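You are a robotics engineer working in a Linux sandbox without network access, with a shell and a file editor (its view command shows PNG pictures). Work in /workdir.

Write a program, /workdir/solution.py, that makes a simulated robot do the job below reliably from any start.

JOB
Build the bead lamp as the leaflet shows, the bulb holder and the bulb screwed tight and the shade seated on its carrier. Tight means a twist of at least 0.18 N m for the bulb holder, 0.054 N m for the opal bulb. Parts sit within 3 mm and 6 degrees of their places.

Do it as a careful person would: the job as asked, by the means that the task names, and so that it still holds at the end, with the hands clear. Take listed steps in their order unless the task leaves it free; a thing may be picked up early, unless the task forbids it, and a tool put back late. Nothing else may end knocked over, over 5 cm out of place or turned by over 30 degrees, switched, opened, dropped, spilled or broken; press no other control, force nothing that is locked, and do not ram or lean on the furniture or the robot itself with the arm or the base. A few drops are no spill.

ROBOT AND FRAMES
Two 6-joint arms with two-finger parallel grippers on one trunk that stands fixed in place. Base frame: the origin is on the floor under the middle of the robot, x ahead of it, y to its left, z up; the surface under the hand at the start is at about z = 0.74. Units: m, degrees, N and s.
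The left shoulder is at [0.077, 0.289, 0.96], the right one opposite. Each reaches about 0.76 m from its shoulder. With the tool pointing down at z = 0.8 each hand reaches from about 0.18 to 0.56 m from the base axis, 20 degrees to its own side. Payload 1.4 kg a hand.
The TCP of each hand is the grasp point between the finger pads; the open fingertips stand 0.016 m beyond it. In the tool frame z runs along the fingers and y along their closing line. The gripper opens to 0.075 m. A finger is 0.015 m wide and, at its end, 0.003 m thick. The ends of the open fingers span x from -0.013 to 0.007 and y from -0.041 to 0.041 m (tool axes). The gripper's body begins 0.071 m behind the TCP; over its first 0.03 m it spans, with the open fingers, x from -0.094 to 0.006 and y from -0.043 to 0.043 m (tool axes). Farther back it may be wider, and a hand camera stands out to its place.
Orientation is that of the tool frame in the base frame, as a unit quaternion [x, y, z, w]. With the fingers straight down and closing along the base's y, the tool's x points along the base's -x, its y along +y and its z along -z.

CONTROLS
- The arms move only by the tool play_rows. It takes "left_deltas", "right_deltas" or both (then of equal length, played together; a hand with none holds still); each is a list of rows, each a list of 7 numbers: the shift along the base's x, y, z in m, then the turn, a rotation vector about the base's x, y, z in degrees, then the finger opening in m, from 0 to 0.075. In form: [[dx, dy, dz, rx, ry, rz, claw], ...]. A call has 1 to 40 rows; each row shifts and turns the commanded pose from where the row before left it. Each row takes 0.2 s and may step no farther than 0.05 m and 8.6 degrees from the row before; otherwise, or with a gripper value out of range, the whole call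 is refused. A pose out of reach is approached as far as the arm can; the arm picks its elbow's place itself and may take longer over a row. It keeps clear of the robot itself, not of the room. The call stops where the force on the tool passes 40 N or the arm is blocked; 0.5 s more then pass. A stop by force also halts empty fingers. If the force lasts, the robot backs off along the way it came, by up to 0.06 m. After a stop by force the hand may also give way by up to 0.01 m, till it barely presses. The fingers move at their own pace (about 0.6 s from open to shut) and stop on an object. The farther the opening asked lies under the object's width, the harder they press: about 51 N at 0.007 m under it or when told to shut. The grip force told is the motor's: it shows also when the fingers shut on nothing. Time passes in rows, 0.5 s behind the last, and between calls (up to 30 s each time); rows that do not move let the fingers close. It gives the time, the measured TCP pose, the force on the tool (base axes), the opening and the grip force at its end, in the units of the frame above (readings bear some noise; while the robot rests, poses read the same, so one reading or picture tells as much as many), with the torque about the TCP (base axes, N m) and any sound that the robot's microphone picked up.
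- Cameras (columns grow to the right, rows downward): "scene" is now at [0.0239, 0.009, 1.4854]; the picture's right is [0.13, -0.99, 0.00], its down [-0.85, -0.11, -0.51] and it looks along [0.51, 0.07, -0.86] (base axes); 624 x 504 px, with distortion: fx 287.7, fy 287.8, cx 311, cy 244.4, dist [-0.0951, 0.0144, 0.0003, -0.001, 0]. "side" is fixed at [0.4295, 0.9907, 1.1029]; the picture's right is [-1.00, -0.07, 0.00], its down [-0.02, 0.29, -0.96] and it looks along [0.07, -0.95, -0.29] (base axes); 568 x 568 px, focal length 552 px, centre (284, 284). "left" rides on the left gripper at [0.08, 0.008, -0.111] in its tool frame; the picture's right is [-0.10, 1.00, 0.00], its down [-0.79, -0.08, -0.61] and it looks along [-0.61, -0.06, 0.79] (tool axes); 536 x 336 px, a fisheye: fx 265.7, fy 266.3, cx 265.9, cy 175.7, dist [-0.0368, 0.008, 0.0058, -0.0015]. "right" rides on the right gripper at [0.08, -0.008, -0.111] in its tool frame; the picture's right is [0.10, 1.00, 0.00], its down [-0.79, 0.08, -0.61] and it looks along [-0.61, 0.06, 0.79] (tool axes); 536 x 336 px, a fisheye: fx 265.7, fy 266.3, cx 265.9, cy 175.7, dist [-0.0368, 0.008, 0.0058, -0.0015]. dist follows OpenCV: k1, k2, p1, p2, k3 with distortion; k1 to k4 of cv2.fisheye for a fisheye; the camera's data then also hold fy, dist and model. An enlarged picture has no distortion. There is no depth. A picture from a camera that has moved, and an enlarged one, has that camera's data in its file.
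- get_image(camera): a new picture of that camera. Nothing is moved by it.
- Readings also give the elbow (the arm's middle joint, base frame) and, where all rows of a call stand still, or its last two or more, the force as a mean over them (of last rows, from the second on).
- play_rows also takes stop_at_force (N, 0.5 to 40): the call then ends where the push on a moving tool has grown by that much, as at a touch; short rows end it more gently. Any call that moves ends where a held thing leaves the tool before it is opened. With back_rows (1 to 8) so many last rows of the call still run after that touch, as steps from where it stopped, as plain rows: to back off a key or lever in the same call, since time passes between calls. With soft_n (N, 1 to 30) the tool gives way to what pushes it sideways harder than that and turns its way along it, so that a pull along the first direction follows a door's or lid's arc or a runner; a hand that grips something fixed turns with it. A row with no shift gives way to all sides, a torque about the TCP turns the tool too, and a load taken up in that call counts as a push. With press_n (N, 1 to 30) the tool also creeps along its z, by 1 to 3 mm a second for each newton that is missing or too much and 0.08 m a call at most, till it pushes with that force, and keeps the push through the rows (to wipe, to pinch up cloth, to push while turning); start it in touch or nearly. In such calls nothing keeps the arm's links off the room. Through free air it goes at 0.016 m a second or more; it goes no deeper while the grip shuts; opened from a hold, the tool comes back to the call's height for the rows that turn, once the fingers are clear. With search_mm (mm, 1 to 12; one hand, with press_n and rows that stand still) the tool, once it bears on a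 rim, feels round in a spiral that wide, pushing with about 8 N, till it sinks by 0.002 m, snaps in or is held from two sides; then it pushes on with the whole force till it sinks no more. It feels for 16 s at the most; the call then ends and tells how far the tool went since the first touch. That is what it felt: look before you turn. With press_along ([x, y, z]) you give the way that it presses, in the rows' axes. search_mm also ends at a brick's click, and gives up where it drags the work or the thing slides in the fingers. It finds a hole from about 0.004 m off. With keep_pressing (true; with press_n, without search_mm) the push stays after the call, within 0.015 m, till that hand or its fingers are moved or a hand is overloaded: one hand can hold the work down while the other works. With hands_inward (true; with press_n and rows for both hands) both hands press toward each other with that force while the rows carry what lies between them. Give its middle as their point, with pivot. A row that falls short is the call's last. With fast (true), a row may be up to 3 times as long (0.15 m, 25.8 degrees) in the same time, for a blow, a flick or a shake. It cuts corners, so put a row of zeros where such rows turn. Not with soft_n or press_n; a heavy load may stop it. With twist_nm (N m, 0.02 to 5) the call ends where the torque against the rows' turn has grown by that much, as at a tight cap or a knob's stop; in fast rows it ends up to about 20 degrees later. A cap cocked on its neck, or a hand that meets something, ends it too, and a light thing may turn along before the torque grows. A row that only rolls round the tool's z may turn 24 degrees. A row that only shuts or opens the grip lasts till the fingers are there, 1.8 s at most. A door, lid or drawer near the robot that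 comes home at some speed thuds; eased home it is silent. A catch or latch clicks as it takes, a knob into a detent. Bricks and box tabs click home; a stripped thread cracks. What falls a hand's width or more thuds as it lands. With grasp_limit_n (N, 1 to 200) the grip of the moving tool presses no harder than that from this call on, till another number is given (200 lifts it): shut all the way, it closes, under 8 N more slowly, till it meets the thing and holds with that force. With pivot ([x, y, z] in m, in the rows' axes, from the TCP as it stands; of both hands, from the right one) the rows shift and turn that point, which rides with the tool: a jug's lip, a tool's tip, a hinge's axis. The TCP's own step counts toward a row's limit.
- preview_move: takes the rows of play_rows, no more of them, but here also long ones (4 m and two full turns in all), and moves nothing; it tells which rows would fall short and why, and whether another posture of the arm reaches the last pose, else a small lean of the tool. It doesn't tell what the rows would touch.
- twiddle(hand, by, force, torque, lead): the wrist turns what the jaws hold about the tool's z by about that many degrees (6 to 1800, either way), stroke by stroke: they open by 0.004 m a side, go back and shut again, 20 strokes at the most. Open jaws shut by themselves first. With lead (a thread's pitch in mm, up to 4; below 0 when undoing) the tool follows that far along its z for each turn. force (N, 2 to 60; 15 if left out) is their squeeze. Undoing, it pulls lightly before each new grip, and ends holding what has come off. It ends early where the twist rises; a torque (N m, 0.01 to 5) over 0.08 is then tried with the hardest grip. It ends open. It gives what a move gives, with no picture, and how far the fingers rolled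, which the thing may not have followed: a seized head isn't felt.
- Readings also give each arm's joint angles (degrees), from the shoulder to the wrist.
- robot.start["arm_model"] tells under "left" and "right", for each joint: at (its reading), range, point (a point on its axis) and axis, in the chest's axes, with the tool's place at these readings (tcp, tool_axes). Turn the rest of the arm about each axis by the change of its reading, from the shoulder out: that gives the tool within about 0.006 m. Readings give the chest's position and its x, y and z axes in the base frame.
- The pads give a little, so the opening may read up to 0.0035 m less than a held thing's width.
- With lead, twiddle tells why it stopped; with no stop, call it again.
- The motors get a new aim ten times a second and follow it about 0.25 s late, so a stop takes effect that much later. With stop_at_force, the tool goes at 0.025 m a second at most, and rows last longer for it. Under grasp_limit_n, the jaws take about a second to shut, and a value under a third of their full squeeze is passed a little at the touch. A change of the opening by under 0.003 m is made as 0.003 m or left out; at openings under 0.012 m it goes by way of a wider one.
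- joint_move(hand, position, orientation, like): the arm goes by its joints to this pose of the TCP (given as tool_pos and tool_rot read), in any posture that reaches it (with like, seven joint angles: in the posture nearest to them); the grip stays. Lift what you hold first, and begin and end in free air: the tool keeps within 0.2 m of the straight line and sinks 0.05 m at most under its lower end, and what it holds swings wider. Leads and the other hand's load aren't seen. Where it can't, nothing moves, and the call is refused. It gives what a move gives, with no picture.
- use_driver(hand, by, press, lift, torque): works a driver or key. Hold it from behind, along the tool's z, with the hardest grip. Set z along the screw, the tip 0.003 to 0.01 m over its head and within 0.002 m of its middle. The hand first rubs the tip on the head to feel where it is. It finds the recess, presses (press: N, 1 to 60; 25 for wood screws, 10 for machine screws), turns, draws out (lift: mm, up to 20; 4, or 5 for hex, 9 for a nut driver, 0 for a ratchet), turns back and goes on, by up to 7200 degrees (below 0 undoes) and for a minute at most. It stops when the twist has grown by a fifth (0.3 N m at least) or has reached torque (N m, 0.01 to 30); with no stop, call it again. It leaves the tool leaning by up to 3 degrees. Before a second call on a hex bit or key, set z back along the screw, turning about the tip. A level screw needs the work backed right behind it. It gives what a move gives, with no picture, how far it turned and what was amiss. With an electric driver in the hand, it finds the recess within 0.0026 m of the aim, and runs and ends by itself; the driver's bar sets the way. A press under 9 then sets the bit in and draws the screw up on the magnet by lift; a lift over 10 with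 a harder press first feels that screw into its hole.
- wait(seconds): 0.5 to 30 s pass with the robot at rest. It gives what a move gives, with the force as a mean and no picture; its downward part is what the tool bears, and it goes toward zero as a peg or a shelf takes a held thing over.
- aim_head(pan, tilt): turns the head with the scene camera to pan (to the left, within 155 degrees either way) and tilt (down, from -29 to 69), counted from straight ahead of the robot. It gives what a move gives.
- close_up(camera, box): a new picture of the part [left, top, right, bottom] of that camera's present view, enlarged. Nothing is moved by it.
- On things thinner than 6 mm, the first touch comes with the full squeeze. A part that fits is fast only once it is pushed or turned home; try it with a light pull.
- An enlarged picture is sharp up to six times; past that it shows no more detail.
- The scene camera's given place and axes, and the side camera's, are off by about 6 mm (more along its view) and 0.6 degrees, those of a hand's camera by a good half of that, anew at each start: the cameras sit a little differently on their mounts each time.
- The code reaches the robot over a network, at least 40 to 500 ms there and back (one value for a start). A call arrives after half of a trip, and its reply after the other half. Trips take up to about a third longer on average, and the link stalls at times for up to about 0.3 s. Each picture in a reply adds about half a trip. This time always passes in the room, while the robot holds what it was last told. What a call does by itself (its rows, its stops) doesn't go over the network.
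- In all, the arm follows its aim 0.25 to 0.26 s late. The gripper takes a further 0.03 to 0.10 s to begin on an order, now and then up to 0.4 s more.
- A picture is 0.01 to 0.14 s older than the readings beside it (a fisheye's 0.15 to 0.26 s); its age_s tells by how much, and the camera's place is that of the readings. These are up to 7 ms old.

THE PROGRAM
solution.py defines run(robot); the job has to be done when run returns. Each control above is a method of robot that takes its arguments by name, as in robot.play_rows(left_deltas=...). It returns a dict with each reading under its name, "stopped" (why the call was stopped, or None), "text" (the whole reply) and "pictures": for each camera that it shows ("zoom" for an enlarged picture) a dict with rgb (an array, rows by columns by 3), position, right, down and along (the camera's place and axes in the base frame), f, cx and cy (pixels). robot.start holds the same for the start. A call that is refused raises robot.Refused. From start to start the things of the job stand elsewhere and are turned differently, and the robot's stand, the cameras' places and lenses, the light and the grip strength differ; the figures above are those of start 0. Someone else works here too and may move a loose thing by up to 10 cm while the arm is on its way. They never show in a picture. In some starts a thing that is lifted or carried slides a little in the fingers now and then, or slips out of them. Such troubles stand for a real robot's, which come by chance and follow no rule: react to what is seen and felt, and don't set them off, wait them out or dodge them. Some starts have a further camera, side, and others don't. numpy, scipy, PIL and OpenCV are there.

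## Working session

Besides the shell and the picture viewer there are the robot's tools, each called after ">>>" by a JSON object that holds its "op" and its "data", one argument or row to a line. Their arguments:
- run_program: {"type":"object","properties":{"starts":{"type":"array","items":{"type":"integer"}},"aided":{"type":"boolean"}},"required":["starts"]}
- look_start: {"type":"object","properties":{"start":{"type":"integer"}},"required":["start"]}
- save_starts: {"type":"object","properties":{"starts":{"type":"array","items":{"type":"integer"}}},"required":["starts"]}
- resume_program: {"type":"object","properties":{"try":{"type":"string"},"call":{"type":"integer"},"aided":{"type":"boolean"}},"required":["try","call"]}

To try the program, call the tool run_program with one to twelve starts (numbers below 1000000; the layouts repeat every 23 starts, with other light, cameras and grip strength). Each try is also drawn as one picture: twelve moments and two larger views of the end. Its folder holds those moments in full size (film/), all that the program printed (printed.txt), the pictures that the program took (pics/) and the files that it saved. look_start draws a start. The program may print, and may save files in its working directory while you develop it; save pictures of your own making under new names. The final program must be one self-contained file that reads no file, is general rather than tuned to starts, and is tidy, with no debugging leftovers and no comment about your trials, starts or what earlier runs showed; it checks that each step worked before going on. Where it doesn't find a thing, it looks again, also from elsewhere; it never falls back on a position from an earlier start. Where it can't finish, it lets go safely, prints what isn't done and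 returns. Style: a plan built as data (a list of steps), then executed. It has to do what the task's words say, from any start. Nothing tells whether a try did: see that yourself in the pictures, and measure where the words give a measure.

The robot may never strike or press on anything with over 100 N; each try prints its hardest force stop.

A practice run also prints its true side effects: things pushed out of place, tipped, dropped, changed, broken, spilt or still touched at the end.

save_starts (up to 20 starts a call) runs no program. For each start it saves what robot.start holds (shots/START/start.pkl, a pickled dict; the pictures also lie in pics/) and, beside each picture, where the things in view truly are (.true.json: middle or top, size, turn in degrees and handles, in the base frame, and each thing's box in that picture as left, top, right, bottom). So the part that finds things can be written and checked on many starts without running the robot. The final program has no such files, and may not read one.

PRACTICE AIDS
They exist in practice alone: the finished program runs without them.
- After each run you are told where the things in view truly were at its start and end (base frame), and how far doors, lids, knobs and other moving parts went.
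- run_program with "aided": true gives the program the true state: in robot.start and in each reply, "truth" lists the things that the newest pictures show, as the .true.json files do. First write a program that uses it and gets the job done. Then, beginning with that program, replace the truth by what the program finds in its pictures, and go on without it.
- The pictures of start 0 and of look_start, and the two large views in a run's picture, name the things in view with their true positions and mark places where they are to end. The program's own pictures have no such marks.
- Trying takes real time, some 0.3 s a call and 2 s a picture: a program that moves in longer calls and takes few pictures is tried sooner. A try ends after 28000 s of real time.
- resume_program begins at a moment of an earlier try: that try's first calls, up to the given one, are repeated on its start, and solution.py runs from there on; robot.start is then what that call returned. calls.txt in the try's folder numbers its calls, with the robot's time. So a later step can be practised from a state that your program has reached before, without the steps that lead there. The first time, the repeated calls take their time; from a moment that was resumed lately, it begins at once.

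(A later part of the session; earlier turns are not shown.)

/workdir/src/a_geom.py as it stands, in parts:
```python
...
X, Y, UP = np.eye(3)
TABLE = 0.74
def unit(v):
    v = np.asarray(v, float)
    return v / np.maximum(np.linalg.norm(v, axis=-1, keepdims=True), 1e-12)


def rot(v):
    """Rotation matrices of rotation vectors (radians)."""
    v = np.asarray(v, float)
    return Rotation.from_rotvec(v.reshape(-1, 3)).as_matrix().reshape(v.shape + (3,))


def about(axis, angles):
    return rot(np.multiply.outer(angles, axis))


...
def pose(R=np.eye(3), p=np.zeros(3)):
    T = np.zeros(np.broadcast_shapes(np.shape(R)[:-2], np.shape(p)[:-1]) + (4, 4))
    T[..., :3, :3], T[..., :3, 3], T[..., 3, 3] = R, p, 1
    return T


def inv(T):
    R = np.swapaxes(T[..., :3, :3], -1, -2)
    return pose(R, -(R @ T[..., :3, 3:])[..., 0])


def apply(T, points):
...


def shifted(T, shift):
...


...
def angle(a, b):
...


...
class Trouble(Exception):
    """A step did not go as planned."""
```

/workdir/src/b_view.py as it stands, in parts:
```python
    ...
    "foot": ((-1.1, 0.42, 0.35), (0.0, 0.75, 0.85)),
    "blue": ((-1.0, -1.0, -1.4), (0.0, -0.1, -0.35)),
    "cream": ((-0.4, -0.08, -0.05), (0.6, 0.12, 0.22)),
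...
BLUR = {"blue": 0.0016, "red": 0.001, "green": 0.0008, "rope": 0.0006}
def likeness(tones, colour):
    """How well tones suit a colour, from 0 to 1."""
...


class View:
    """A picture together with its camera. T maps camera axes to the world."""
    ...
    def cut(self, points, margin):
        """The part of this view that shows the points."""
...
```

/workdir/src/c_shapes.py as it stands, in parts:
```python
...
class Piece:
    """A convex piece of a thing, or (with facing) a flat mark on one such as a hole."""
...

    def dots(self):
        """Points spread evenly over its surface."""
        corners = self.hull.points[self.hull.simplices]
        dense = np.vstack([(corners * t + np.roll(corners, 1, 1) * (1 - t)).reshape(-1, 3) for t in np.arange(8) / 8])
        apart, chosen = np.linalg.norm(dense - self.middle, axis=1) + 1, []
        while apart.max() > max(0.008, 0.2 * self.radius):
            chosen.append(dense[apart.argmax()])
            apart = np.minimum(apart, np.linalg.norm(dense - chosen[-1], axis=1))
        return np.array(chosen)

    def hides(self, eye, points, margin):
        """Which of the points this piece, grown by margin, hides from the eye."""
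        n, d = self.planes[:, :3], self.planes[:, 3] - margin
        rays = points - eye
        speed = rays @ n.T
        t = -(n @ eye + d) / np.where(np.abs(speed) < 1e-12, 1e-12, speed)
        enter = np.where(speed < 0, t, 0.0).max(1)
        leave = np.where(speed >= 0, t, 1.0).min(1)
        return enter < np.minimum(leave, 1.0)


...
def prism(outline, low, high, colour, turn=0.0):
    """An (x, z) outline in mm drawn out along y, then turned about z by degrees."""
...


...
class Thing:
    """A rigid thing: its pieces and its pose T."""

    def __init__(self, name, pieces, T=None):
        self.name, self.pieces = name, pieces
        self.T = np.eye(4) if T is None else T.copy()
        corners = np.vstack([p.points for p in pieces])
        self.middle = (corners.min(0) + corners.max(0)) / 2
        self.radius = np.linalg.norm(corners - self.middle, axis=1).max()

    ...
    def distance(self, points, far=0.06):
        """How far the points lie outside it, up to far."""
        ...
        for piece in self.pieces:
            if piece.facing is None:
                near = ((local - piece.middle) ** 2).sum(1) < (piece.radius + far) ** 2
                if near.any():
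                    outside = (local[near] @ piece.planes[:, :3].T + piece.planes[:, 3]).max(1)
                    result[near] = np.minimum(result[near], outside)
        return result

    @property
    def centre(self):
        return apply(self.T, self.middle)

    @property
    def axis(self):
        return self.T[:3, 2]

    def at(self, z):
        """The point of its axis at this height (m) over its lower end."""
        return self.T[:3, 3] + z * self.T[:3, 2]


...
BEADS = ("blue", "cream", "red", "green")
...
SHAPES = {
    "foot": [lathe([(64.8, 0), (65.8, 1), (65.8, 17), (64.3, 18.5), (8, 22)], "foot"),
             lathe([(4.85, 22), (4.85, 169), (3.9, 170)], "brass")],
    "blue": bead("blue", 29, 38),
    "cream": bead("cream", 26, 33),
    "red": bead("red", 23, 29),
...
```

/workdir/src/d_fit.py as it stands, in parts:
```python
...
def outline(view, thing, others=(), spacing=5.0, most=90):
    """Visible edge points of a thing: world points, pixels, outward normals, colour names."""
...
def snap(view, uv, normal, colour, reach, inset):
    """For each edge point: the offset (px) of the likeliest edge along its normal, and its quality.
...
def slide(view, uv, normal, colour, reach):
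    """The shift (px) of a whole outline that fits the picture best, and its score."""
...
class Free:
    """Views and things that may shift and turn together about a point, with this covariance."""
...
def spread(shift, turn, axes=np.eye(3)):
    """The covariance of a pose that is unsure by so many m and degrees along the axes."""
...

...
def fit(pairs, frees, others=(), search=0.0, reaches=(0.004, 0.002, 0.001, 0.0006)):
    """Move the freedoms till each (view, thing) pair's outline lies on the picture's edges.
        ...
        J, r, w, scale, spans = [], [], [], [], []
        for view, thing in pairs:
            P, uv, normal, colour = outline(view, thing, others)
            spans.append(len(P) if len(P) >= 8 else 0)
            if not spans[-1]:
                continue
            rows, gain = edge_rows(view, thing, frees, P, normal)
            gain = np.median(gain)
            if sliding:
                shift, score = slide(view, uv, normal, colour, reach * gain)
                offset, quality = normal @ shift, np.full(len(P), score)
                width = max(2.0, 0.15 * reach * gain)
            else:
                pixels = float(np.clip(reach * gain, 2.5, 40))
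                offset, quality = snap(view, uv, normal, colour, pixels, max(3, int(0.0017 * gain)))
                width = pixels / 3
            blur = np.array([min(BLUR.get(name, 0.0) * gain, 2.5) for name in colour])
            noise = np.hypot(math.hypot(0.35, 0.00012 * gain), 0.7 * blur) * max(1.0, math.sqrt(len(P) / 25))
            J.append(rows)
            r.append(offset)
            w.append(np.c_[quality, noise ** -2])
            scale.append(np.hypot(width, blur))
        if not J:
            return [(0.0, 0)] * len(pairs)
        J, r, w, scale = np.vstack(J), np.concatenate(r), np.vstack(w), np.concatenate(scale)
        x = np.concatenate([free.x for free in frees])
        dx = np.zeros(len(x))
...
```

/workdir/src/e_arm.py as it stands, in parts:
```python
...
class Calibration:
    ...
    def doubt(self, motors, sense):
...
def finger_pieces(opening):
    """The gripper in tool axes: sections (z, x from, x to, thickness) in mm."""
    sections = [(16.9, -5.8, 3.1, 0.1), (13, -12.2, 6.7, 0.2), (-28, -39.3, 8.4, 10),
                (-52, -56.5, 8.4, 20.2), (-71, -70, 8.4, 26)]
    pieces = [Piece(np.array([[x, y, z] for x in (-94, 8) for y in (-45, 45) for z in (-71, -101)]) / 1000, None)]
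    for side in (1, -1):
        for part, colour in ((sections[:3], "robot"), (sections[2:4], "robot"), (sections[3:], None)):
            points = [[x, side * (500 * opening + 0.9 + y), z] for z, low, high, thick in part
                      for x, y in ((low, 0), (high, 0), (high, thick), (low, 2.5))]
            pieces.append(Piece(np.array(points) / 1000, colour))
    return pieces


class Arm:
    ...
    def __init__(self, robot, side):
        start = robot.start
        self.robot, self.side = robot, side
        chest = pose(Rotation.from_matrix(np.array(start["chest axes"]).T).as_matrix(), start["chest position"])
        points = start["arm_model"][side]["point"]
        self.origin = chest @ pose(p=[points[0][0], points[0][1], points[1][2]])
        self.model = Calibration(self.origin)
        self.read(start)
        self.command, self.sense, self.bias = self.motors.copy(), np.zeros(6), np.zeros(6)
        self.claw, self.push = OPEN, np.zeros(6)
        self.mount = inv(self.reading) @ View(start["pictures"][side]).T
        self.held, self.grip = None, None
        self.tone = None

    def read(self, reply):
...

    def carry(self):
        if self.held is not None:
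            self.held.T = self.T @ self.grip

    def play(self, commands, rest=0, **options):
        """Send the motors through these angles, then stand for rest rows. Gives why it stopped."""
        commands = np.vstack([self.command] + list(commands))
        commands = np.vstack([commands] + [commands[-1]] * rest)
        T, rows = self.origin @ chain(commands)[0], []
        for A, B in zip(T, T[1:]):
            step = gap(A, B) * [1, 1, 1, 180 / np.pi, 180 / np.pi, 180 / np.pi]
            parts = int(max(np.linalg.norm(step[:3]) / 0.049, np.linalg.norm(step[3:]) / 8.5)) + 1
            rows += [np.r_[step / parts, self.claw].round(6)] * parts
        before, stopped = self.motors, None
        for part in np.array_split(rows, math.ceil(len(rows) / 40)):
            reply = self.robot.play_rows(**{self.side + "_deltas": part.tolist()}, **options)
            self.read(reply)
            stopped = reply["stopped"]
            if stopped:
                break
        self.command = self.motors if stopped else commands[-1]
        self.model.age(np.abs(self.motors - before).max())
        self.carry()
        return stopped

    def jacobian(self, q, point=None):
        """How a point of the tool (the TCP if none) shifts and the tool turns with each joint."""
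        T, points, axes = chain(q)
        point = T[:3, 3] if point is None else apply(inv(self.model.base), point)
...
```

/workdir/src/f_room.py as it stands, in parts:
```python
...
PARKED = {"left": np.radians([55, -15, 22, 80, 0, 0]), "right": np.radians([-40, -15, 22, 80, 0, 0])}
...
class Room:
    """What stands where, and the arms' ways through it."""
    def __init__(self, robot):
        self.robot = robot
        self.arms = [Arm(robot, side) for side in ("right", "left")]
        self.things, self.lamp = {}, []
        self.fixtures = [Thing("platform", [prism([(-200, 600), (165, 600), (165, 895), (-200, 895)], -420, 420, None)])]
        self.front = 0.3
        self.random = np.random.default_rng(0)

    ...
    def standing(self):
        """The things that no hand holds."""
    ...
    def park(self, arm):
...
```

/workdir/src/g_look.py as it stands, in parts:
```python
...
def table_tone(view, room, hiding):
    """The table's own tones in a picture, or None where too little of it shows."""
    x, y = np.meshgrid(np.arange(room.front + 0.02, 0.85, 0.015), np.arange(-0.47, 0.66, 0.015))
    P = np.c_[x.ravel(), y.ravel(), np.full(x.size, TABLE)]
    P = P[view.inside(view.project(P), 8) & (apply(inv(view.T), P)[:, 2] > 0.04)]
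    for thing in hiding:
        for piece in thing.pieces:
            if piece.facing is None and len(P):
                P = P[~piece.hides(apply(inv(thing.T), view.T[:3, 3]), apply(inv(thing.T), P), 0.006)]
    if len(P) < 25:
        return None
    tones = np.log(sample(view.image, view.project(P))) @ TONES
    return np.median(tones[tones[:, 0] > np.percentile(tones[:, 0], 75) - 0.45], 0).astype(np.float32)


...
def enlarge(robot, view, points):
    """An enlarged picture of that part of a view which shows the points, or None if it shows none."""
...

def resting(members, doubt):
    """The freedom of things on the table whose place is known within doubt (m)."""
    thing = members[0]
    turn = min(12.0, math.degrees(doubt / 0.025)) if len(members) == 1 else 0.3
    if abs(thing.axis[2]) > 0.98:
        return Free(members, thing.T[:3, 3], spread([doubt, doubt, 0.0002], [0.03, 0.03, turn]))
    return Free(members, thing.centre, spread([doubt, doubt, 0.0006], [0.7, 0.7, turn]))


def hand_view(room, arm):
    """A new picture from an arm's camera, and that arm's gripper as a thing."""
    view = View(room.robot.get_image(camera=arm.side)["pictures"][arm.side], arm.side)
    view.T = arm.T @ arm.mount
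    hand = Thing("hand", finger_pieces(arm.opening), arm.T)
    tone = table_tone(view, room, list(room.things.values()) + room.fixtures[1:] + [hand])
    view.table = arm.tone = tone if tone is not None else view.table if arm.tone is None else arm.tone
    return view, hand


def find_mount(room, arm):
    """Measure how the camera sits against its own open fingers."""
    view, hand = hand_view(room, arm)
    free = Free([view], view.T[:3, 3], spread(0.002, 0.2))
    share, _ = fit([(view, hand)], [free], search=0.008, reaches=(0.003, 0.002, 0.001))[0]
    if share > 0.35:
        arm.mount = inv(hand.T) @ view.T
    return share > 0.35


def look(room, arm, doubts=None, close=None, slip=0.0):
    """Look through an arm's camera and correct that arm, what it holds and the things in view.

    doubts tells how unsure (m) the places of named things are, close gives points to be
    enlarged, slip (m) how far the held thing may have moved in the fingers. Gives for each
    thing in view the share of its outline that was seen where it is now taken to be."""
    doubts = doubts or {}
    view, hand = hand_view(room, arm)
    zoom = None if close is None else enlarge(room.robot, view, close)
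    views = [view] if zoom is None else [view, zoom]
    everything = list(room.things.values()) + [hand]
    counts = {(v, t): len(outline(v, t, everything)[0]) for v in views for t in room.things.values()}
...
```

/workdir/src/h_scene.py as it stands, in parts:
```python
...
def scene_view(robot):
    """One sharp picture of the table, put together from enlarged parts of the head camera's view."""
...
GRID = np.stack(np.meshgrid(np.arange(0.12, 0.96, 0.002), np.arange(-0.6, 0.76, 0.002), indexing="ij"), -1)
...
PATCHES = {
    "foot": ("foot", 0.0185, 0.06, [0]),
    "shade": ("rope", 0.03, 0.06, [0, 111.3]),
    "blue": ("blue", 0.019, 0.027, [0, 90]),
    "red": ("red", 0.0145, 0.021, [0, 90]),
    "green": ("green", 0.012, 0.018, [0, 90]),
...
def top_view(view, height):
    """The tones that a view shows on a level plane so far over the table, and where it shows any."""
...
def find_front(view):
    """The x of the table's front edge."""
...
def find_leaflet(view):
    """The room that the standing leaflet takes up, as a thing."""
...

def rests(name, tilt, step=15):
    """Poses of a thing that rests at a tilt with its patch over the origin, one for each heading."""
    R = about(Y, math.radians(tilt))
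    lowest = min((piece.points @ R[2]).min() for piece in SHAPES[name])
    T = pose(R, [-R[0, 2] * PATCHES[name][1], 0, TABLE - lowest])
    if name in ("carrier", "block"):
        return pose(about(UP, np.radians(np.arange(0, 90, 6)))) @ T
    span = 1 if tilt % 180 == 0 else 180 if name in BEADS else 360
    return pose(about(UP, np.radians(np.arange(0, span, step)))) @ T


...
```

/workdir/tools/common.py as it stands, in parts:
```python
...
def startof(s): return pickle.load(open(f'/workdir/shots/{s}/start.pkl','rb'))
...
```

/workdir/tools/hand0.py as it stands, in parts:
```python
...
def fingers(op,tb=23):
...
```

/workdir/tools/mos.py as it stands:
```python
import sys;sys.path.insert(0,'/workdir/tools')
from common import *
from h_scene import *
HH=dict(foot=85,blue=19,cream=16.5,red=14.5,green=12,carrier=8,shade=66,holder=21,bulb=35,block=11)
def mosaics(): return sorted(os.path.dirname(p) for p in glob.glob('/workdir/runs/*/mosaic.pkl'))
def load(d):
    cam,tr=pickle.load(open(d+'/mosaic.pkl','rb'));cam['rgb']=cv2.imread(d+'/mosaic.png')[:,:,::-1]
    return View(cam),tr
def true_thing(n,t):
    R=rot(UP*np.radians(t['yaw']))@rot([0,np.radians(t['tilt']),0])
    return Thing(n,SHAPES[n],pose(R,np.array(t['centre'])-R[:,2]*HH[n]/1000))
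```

View /workdir/view/a.png

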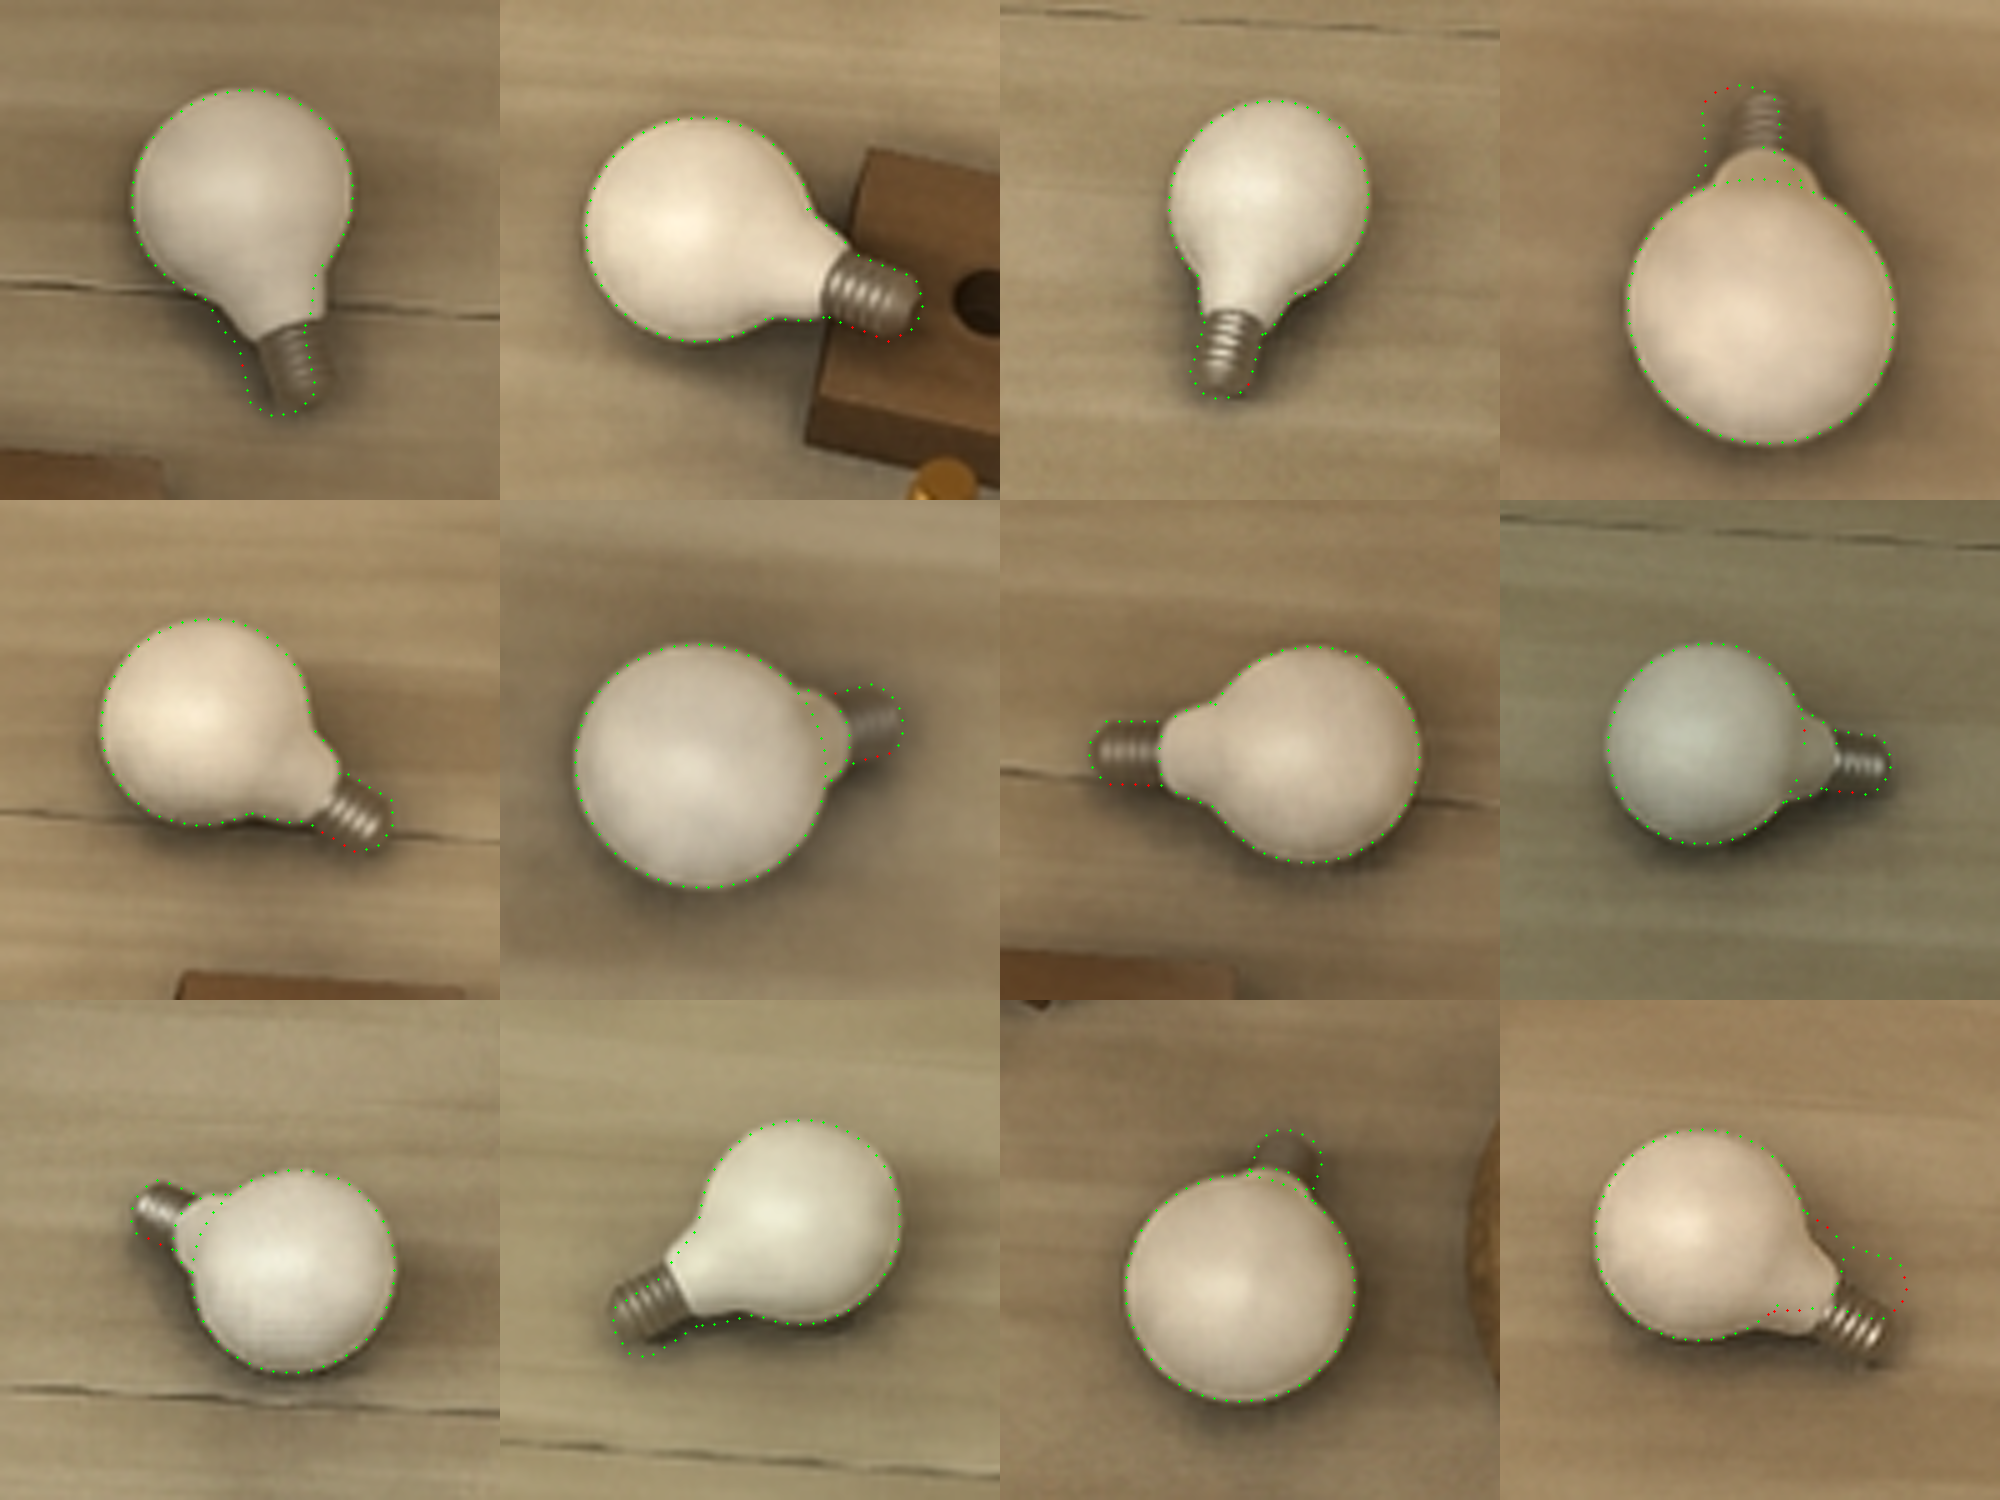

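```bash
cd /workdir && cp -r src /tmp/src_0026 && python3 - <<'E'
s=open('src/b_view.py').read()
s=s.replace('"blue": ((-1.0, -1.0, -1.4), (0.0, -0.1, -0.35))','"blue": ((-1.0, -1.0, -1.4), (0.0, -0.22, -0.5))')
open('src/b_view.py','w').write(s)

s=open('src/c_shapes.py').read()
s=s.replace('''    """A rigid thing: its pieces and its pose T."""''','''    """A rigid thing: its pieces, its pose T, and how unsure (m) its place is."""''')
s=s.replace("        self.name, self.pieces = name, pieces\n","        self.name, self.pieces, self.doubt = name, pieces, 0.003\n")
s=s.replace('''    @property
    def centre(self):''','''    def hides(self, eye, points, margin):
        eye, points = (apply(inv(self.T), p) for p in (eye, points))
        return np.any([piece.hides(eye, points, margin) for piece in self.pieces if piece.facing is None], 0)

    @property
    def centre(self):''')
open('src/c_shapes.py','w').write(s)

s=open('src/d_fit.py').read()
s=s.replace("""                offset, quality = snap(view, uv, normal, colour, pixels, max(3, int(0.0017 * gain)))
""","""                offset, quality = snap(view, uv, normal, colour, pixels, max(3, int(0.0017 * gain)))
                offset += 0.5 * blur * (thing.name in BEADS)
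""")
s=s.replace("""            blur = np.array([min(BLUR.get(name, 0.0) * gain, 2.5) for name in colour])
""","")
s=s.replace("""            if sliding:
                shift""","""            blur = np.array([min(BLUR.get(name, 0.0) * gain, 2.5) for name in colour])
            if sliding:
                shift""")
s+='''

def ranked(views, thing, poses, others, search):
    """The poses in the order of how well the thing's outline, slid by up to search (m), fits the views."""
    scores, trial = np.zeros(len(poses)), copy.copy(thing)
    others = [other for other in others if other is not thing]
    for view in views:
        gain = view.f / np.linalg.norm(apply(poses[0], thing.middle) - view.T[:3, 3])
        view = view.cut(apply(poses, thing.dots).reshape(-1, 3), 1.5 * search * gain + 12)
        for i, trial.T in enumerate(poses):
            P, uv, normal, colour = outline(view, trial, others, max(4.0, 0.003 * gain))
            if len(P) >= 10:
                scores[i] += (slide(view, uv, normal, colour, max(2.0, search * gain))[1] - 0.25) * len(P)
    return poses[np.argsort(-scores)]
'''
open('src/d_fit.py','w').write(s)

s=open('src/e_arm.py').read()
s=s.replace('''    pieces = [Piece(np.array([[x, y, z] for x in (-94, 8) for y in (-45, 45) for z in (-71, -101)]) / 1000, None)]
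''','''    pieces = [prism([(-94, -71), (8, -71), (8, -101), (-94, -101)], -45, 45, None),
              prism([(-80, -101), (-8, -101), (-8, -220), (-80, -220)], -38, 38, None)]
''')
s=s.replace('''        self.held, self.grip = None, None
''','''        self.held, self.grip, self.width = None, None, 0.0
''')
s=s.replace('''    def carry(self):''','''    @property
    def hand(self):
        return Thing("hand", finger_pieces(self.opening), self.T)

    def carry(self):''')
s=s.replace('''        self.carry()
        return stopped
''','''        self.carry()
        if self.held is not None and (self.opening < self.width - 0.008 or "left the tool" in (stopped or "")):
            thing, self.held = self.held, None
            raise Trouble("the %s slipped out of the fingers" % thing.name)
        return stopped
''')
open('src/e_arm.py','w').write(s)

s=open('src/f_room.py').read()
s=s.replace("        self.front = 0.3\n","        self.front, self.head = 0.3, None\n")
open('src/f_room.py','w').write(s)

s=open('src/g_look.py').read()
a=s.index("def resting(")
s=s[:a]+'''def resting(members, doubt):
    """The freedom of things on the table whose place is known within doubt (m)."""
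    thing = members[0]
    turn = min(12.0, math.degrees(doubt / 0.025)) if len(members) == 1 else 0.3
    if abs(thing.axis[2]) > 0.98:
        return Free(members, thing.T[:3, 3], spread([doubt, doubt, 0.0002], [0.03, 0.03, turn]))
    return Free(members, thing.centre, spread([doubt, doubt, 0.0006], [0.7, 0.7, turn]))


def fitted(thing):
    """The freedom of a part on the lamp against the foot."""
    turn = math.degrees(thing.doubt / 0.025)
    tilt = turn if thing.name in ("holder", "bulb", "shade") else turn / 8
    side = thing.doubt if thing.name == "shade" else 0.0003
    return Free([thing], thing.T[:3, 3], spread([side, side, thing.doubt - 0.0007], [tilt, tilt, turn]))


def gripped(thing, T, slip):
    """The freedom of a thing that may have slipped so far (m) in the fingers of a tool at T."""
    turns = np.array([12, 12, 12] if thing.name == "bulb" else [2.5, 10, 2.5]) * (slip + 0.0003) / 0.004
    return Free([thing], T[:3, 3], spread(np.multiply([1, 0.3, 1], slip + 0.0003), turns, T[:3, :3]))


class Eye:
    """New pictures from an arm's camera, with how the arm stood. close gives points to be enlarged."""

    def __init__(self, room, arm, close=None):
        self.arm, self.hand, self.state = arm, arm.hand, (arm.motors, arm.sense)
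        view = View(room.robot.get_image(camera=arm.side)["pictures"][arm.side], arm.side)
        view.T = arm.T @ arm.mount
        tone = table_tone(view, room, list(room.things.values()) + room.fixtures[1:] + [a.hand for a in room.arms])
        view.table = arm.tone = tone if tone is not None else view.table if arm.tone is None else arm.tone
        zoom = None if close is None else enlarge(room.robot, view, close)
        self.views = [view] if zoom is None else [view, zoom]
        self.prior, self.free = arm.model.doubt(*self.state), None

    def find_mount(self):
        """Measure how the camera sits against its own open fingers."""
        view = self.views[0]
        free = Free([view], view.T[:3, 3], spread(0.002, 0.2))
        if fit([(view, self.hand)], [free], search=0.008, reaches=(0.003, 0.002, 0.001))[0][0] > 0.35:
            self.arm.mount = inv(self.hand.T) @ view.T
        view.T = self.hand.T @ self.arm.mount

    def learn(self):
        """Correct the arm and its grip by where the pictures were found to be taken from."""
        if self.free is not None:
            self.arm.model.learn(*self.state, self.hand.T, self.free.cov)
        if self.arm.held is not None:
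            self.arm.grip = inv(self.hand.T) @ self.arm.held.T


def match(room, eyes, slip=0.0):
    """Move the cameras and the things in view till their outlines lie on the pictures' edges.

    slip (m) is how far a held thing may have moved in the fingers. Gives for each thing
    in view the share of its outline that was seen where it is now taken to be."""
    views = [view for eye in eyes for view in eye.views]
    hands = [eye.hand for eye in eyes] + [arm.hand for arm in room.arms if all(arm is not e.arm for e in eyes)]
    everything = list(room.things.values()) + hands + room.fixtures[1:]
    pairs = [(v, t) for v in views for t in room.things.values() if len(outline(v, t, everything)[0]) >= 10]
    before = [(member, member.T) for member in views + everything]
    shares = {}
    for _ in range(3):
        for member, T in before:
            member.T = T
        seen, frees = {thing for _, thing in pairs}, []
        doubts = [thing.doubt for thing in seen] + [slip]
        for eye in eyes:
            held = [] if eye.arm.held is None else [eye.arm.held]
            eye.free = Free(eye.views + [eye.hand] + held, eye.hand.T[:3, 3], eye.prior)
            frees += [eye.free] + [gripped(thing, eye.hand.T, slip) for thing in held]
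            doubts.append(math.sqrt(np.trace(eye.prior[:3, :3]) + 0.04 * np.trace(eye.prior[3:, 3:])))
        if not pairs:
            break
        lamp = [thing for thing in room.standing() if thing in room.lamp]
        frees += [resting([thing], thing.doubt) for thing in room.standing() if thing in seen and thing not in lamp]
        if seen.intersection(lamp):
            frees += [resting(lamp, lamp[0].doubt)] + [fitted(thing) for thing in lamp[1:] if thing in seen]
        search = min(2.5 * max(doubts), 0.04) if max(doubts) > 0.0028 else 0.0
        reaches = (0.008, 0.004, 0.002, 0.001) if search > 0.02 else (0.004, 0.002, 0.001, 0.0006)
        result = dict(zip(pairs, fit(pairs, frees, everything, search, reaches)))
        for thing in seen:
            met = np.array([value for pair, value in result.items() if pair[1] is thing])
            shares[thing] = float(met[:, 0] @ met[:, 1] / max(1, met[:, 1].sum()))
        kept = [pair for pair in pairs if shares[pair[1]] > 0.4]
        if len(kept) == len(pairs):
            break
        pairs = kept
    return shares, everything


def swings(T, point, axes, span, step):
    """Pose T turned about a point by up to span degrees about each of the axes."""
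    turns = itertools.product(np.radians(np.arange(-span, span + 1, step)), repeat=len(axes))
    R = rot(np.array(list(turns)) @ np.array(axes))
    return pose(R, point - R @ point) @ T


def guesses(room, thing):
    """Other poses that a thing may have, from slipping in the fingers or turning where it rests."""
    for arm in room.arms:
        if thing is arm.held:
            x, y = arm.T[:3, 0], arm.T[:3, 1]
            if thing.name == "bulb":
                across = unit(np.cross(y, thing.axis))
                return swings(thing.T, thing.at(0.0475), [across, np.cross(across, thing.axis)], 32, 8)
            return swings(thing.T, arm.T[:3, 3], [y], 36, 6)
    if thing.name == "carrier":
        return swings(thing.T, thing.at(0), [UP], 45, 3)
    if abs(thing.axis[2]) < 0.9:
        return swings(thing.T, thing.at(0.0475) if thing.name == "bulb" else thing.centre, [UP], 48, 6)
    return thing.T[None]


def look(room, arms, sought=None, close=None, slip=0.0):
    """Look through the arms' cameras and correct the arms, what they hold and the things in view.

    The sought thing is tried in other poses too. Gives the shares as match does."""
    eyes = [Eye(room, arm, close) for arm in arms]
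    shares, everything = match(room, eyes, slip)
    if sought is not None and shares.get(sought, 1.0) < (0.93 if sought.name == "bulb" else 0.65):
        first = [(member, member.T) for member in everything + [v for eye in eyes for v in eye.views]]
        views = [eye.views[-1] for eye in eyes]
        sought.T = ranked(views, sought, guesses(room, sought), everything, 0.012)[0]
        sought.doubt = 0.006
        again = match(room, eyes, max(slip, 0.005))[0]
        if again.get(sought, 0.0) > shares[sought]:
            shares = again
        else:
            for member, member.T in first:
                pass
    for eye in eyes:
        eye.learn()
    for thing, share in shares.items():
        if share > 0.6 and min(np.linalg.norm(thing.centre - eye.views[0].T[:3, 3]) for eye in eyes) < 0.35:
            thing.doubt = 0.001
    return shares
'''
s=s.replace('''    for thing in hiding:
        for piece in thing.pieces:
            if piece.facing is None and len(P):
                P = P[~piece.hides(apply(inv(thing.T), view.T[:3, 3]), apply(inv(thing.T), P), 0.006)]
''','''    for thing in hiding:
        P = P[~thing.hides(view.T[:3, 3], P, 0.006)]
''')
s=s.replace('''            for member, member.T in first:
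                pass
''','''            for member, T in first:
                member.T = T
''').replace("x, y = arm.T[:3, 0], arm.T[:3, 1]","y = arm.T[:3, 1]")
open('src/g_look.py','w').write(s)

s=open('src/h_scene.py').read()
a=s.index("def rests(")
s=s[:a]+'''def rests(name, tilt, step=6):
    """Poses of a thing that rests at a tilt with its patch over the origin, one for each heading."""
    R = about(Y, math.radians(tilt))
    lowest = min((piece.points @ R[2]).min() for piece in SHAPES[name])
    T = pose(R, [-R[0, 2] * PATCHES[name][1], 0, TABLE - lowest])
    span = 90 if name in ("carrier", "block") else 1 if tilt % 180 == 0 else 360
    return pose(about(UP, np.radians(np.arange(0, span, step)))) @ T


def patches(room, view, name, hiding):
    """The likeliest places on the table of a thing's patch of colour."""
    colour, height, radius, tilts = PATCHES[name]
    level = apply(rests(name, tilts[0])[0], height * UP)[2]
    tones, shown = top_view(view, level - TABLE)
    reach = int(radius / 0.002 * 1.7)
    x, y = np.mgrid[-reach:reach + 1, -reach:reach + 1] * 0.002 / radius
    apart, sector = np.hypot(x, y), np.round(np.arctan2(y, x) * 2 / np.pi) % 4
    parts = [apart < 0.9] + [(apart > 1.25) & (apart < 1.7) & (sector == k) for k in range(4)]
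    inner, *outer = (np.float32(part / part.sum()) for part in parts)
    contrast = np.array([cv2.filter2D(tones, -1, inner - part) for part in outer])
    contrast = contrast[..., 0].clip(0) if colour in ("cream", "opal") else np.linalg.norm(contrast, axis=3)
    contrast = np.sort(contrast, 0)[:2].mean(0)
    score = cv2.filter2D(likeness(tones, colour), -1, inner) * contrast / (contrast + 0.3)
    score *= shown & (GRID[..., 0] > room.front - 0.01) & (GRID[..., 0] < 0.86)
    peaks = np.flatnonzero((score == ndimage.maximum_filter(score, reach)) & (score > 0.08))
    places = GRID.reshape(-1, 2)[peaks[np.argsort(-score.flat[peaks])]]
    points = np.c_[places, np.full(len(places), level)]
    for thing in hiding:
        points = points[~thing.hides(view.T[:3, 3], points, 0.015 if thing.name == "hand" else -0.001)]
    return points[:5] * [1, 1, 0]


def possible(thing, poses, others):
    """Those of the poses in which a thing is not inside another, and leans on one if its tilt needs that."""
    points = apply(poses, thing.dots).reshape(-1, 3)
    free = np.min([np.full(len(points), 0.06)] + [t.distance(points) for t in others], 0).reshape(len(poses), -1)
    leans = (poses[:, 2, 2] < 0) & (thing.name == "bulb")
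    return poses[(free.min(1) > -0.008) & (~leans | (free[:, thing.dots[:, 2] < 0.017].min(1) < 0.004))]


def refine(view, thing, hiding, search, within=0.001):
    """Fit a thing on the table to a view whose place is known. Gives the share met and the points' number."""
    view = view.cut(apply(thing.T, thing.dots), 60)
    return fit([(view, thing)], [resting([thing], search)], hiding, search, (0.005, 0.004, 2 * within))[0]


def find(room, view, name, pieces=None, within=0.001):
    """Search a view for a thing that stands or lies on the table. Gives it, or None."""
    thing, best, best_share = Thing(name, pieces or SHAPES[name]), None, 0.55
    others = list(room.things.values())
    hiding = others + room.fixtures[1:] + [arm.hand for arm in room.arms]
    rested = np.vstack([rests(name, tilt, 6 if name in ("bulb", "carrier") else 12) for tilt in PATCHES[name][3]])
    search = 0.008 + 0.3 * PATCHES[name][2]
    for place in patches(room, view, name, hiding):
        poses, results = possible(thing, shifted(rested, place), others), []
        if not len(poses):
            continue
        for thing.T in [poses[0], *ranked([view], thing, poses, hiding, search)[:3]]:
            usual = abs(thing.T[2, 2] - rested[0, 2, 2]) < 0.1
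            share, count = refine(view, thing, hiding, search, within)
            results.append(((share - 0.5 + 0.08 * usual) * count if count else -np.inf, share, thing.T))
        _, share, T = max(results, key=lambda result: result[0])
        if share > best_share:
            best, best_share = Thing(name, thing.pieces, T), share + 0.1
        if share > 0.75:
            break
    return best


def first_survey(room, view):
    """Find the table's edge and the leaflet, and correct the head camera's place by the large things' sizes."""
    room.front = find_front(view)
    room.fixtures += find_leaflet(view)
    found = [find(room, view, name, within=0.003) for name in ("foot", "shade", "block", "carrier")]
    found = [thing for thing in found if thing is not None]
    for _ in range(2 if found else 0):
        frees = [Free([view], view.T[:3, 3], spread(0.007, 0.6))] + [resting([thing], 0.05) for thing in found]
        fit([(view, thing) for thing in found], frees, found, reaches=(0.005, 0.003, 0.002))
    room.head = view.T


def take_stock(room, view):
    """Check in a view that the things are where they were, and search it for those that are not."""
    hands = [arm.hand for arm in room.arms]
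    loose = [thing for thing in room.standing() if thing not in room.lamp]
    everything = room.standing() + hands
    for thing in loose:
        T = thing.T
        share, count = refine(view, thing, everything, 0.004)
        if count and share < (0.75 if thing.name == "bulb" else 0.6):
            del room.things[thing.name]
        elif np.linalg.norm(thing.T[:3, 3] - T[:3, 3]) < 0.003 + thing.doubt:
            thing.T = T
    if room.lamp:
        foot = room.lamp[0]
        solid = [thing for thing in room.lamp if thing.name != "carrier"]
        lamp = Thing("foot", [piece.moved(inv(foot.T) @ t.T) for t in solid for piece in t.pieces], foot.T)
        if refine(view, lamp, [t for t in everything if t not in solid and t.name in room.things], 0.008)[0] < 0.5:
            members = {thing.name: room.things.pop(thing.name) for thing in room.lamp}
            lamp = find(room, view, "foot", lamp.pieces) or foot
            room.things.update(members)
        shift = (lamp.T[:3, 3] - foot.T[:3, 3]) * [1, 1, 0]
        if np.linalg.norm(shift) > 0.004:
            for thing in room.lamp:
                thing.T, foot.doubt = shifted(thing.T, shift), 0.003
    find_missing(room, view)


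def find_missing(room, view):
    for name in PATCHES:
        if name not in room.things:
            thing = find(room, view, name)
            if thing is not None:
                room.things[name] = thing


def survey(room):
    """Take the arms out of the head camera's view and find all things that it shows."""
    for arm in room.arms:
        room.park(arm)
    if room.head is None:
        room.robot.aim_head(pan=5, tilt=60)
    view = scene_view(room.robot)
    view.table = table_tone(view, room, room.standing())
    if room.head is None:
        first_survey(room, view)
    view.T = room.head
    take_stock(room, view)
    return view
'''
open('src/h_scene.py','w').write(s)

s=open('src/c_shapes.py').read()
s=s.replace('''    def dots(self):
        """Points spread''','''    def moved(self, T):
        coarse = apply(T, self.hull.points) if self.facing is None else None
        return Piece(apply(T, self.points), self.colour, coarse, None if self.facing is None else T[:3, :3] @ self.facing)

    def dots(self):
        """Points spread''')
open('src/c_shapes.py','w').write(s)
E
cat > tools/tsurvey.py <<'E'
import sys;sys.path.insert(0,'/workdir/tools')
from mos import *
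import time
class F: pass
def fake_room(s):
    f=F();f.start=startof(s%23);room=Room(f)
    for a in room.arms: a.motors=PARKED[a.side]
    return room
def surveyed(d):
    v,tr=load(d);room=fake_room(int(d.split('start')[-1]))
    v.table=table_tone(v,room,[]);first_survey(room,v);take_stock(room,v);return room,v,tr
if __name__=='__main__':
  for d in mosaics()[int(sys.argv[1]):int(sys.argv[2])]:
    t0=time.time();room,v,tr=surveyed(d);t1=time.time()
    N=[n for n in room.things if n in tr]
    E=np.array([(room.things[n].at(HH[n]/1000)-tr[n]['centre'])[:2]*1e3 for n in N]);P=np.array([tr[n]['centre'][:2] for n in N]);P=P-P.mean(0);m=E.mean(0)
    E=E-m;w=(P[:,0]*E[:,1]-P[:,1]*E[:,0]).sum()/(P**2).sum();e=np.linalg.norm(E-w*np.c_[-P[:,1],P[:,0]],axis=1)
    print(d[-12:],'%.3f %.1fs'%(room.front,t1-t0),'missing',[n for n in PATCHES if n not in room.things],'mean',m.round(0),'worst',N[e.argmax()],e.max().round(1),'tilt',[(n,round(angle(room.things[n].axis,UP)),tr[n]['tilt']) for n in N if abs(angle(room.things[n].axis,UP)-tr[n]['tilt'])>4])
    pickle.dump(({n:t.T for n,t in room.things.items()},room.front,room.fixtures[1:]),open('/workdir/shots/layout%d.pkl'%(int(d.split('start')[-1])%23),'wb'))
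E
timeout 500 python3 tools/tsurvey.py 0 12
```

```text
/011_start23 0.244 8.5s missing [] mean [-10.   4.] worst bulb 1.3 tilt []
/011_start24 0.212 7.7s missing [] mean [1. 3.] worst shade 1.4 tilt []
/011_start25 0.298 8.5s missing [] mean [-7.  4.] worst bulb 3.2 tilt []
/011_start26 0.198 7.9s missing [] mean [-10. -10.] worst foot 1.0 tilt []
/011_start27 0.306 7.4s missing [] mean [ 4. -3.] worst bulb 1.2 tilt []
/011_start28 0.264 8.3s missing [] mean [6. 6.] worst carrier 0.9 tilt []
/011_start29 0.220 8.4s missing [] mean [2. 7.] worst blue 0.9 tilt []
/011_start30 0.312 7.1s missing [] mean [ 2. -1.] worst bulb 1.7 tilt []
/011_start31 0.296 6.9s missing [] mean [2. 8.] worst bulb 1.7 tilt []
/011_start32 0.262 7.3s missing [] mean [ 4. -0.] worst bulb 1.7 tilt []
/011_start33 0.196 7.4s missing [] mean [-5.  0.] worst cream 1.4 tilt []
/011_start34 0.208 8.1s missing [] mean [-3. -6.] worst blue 1.1 tilt []
```

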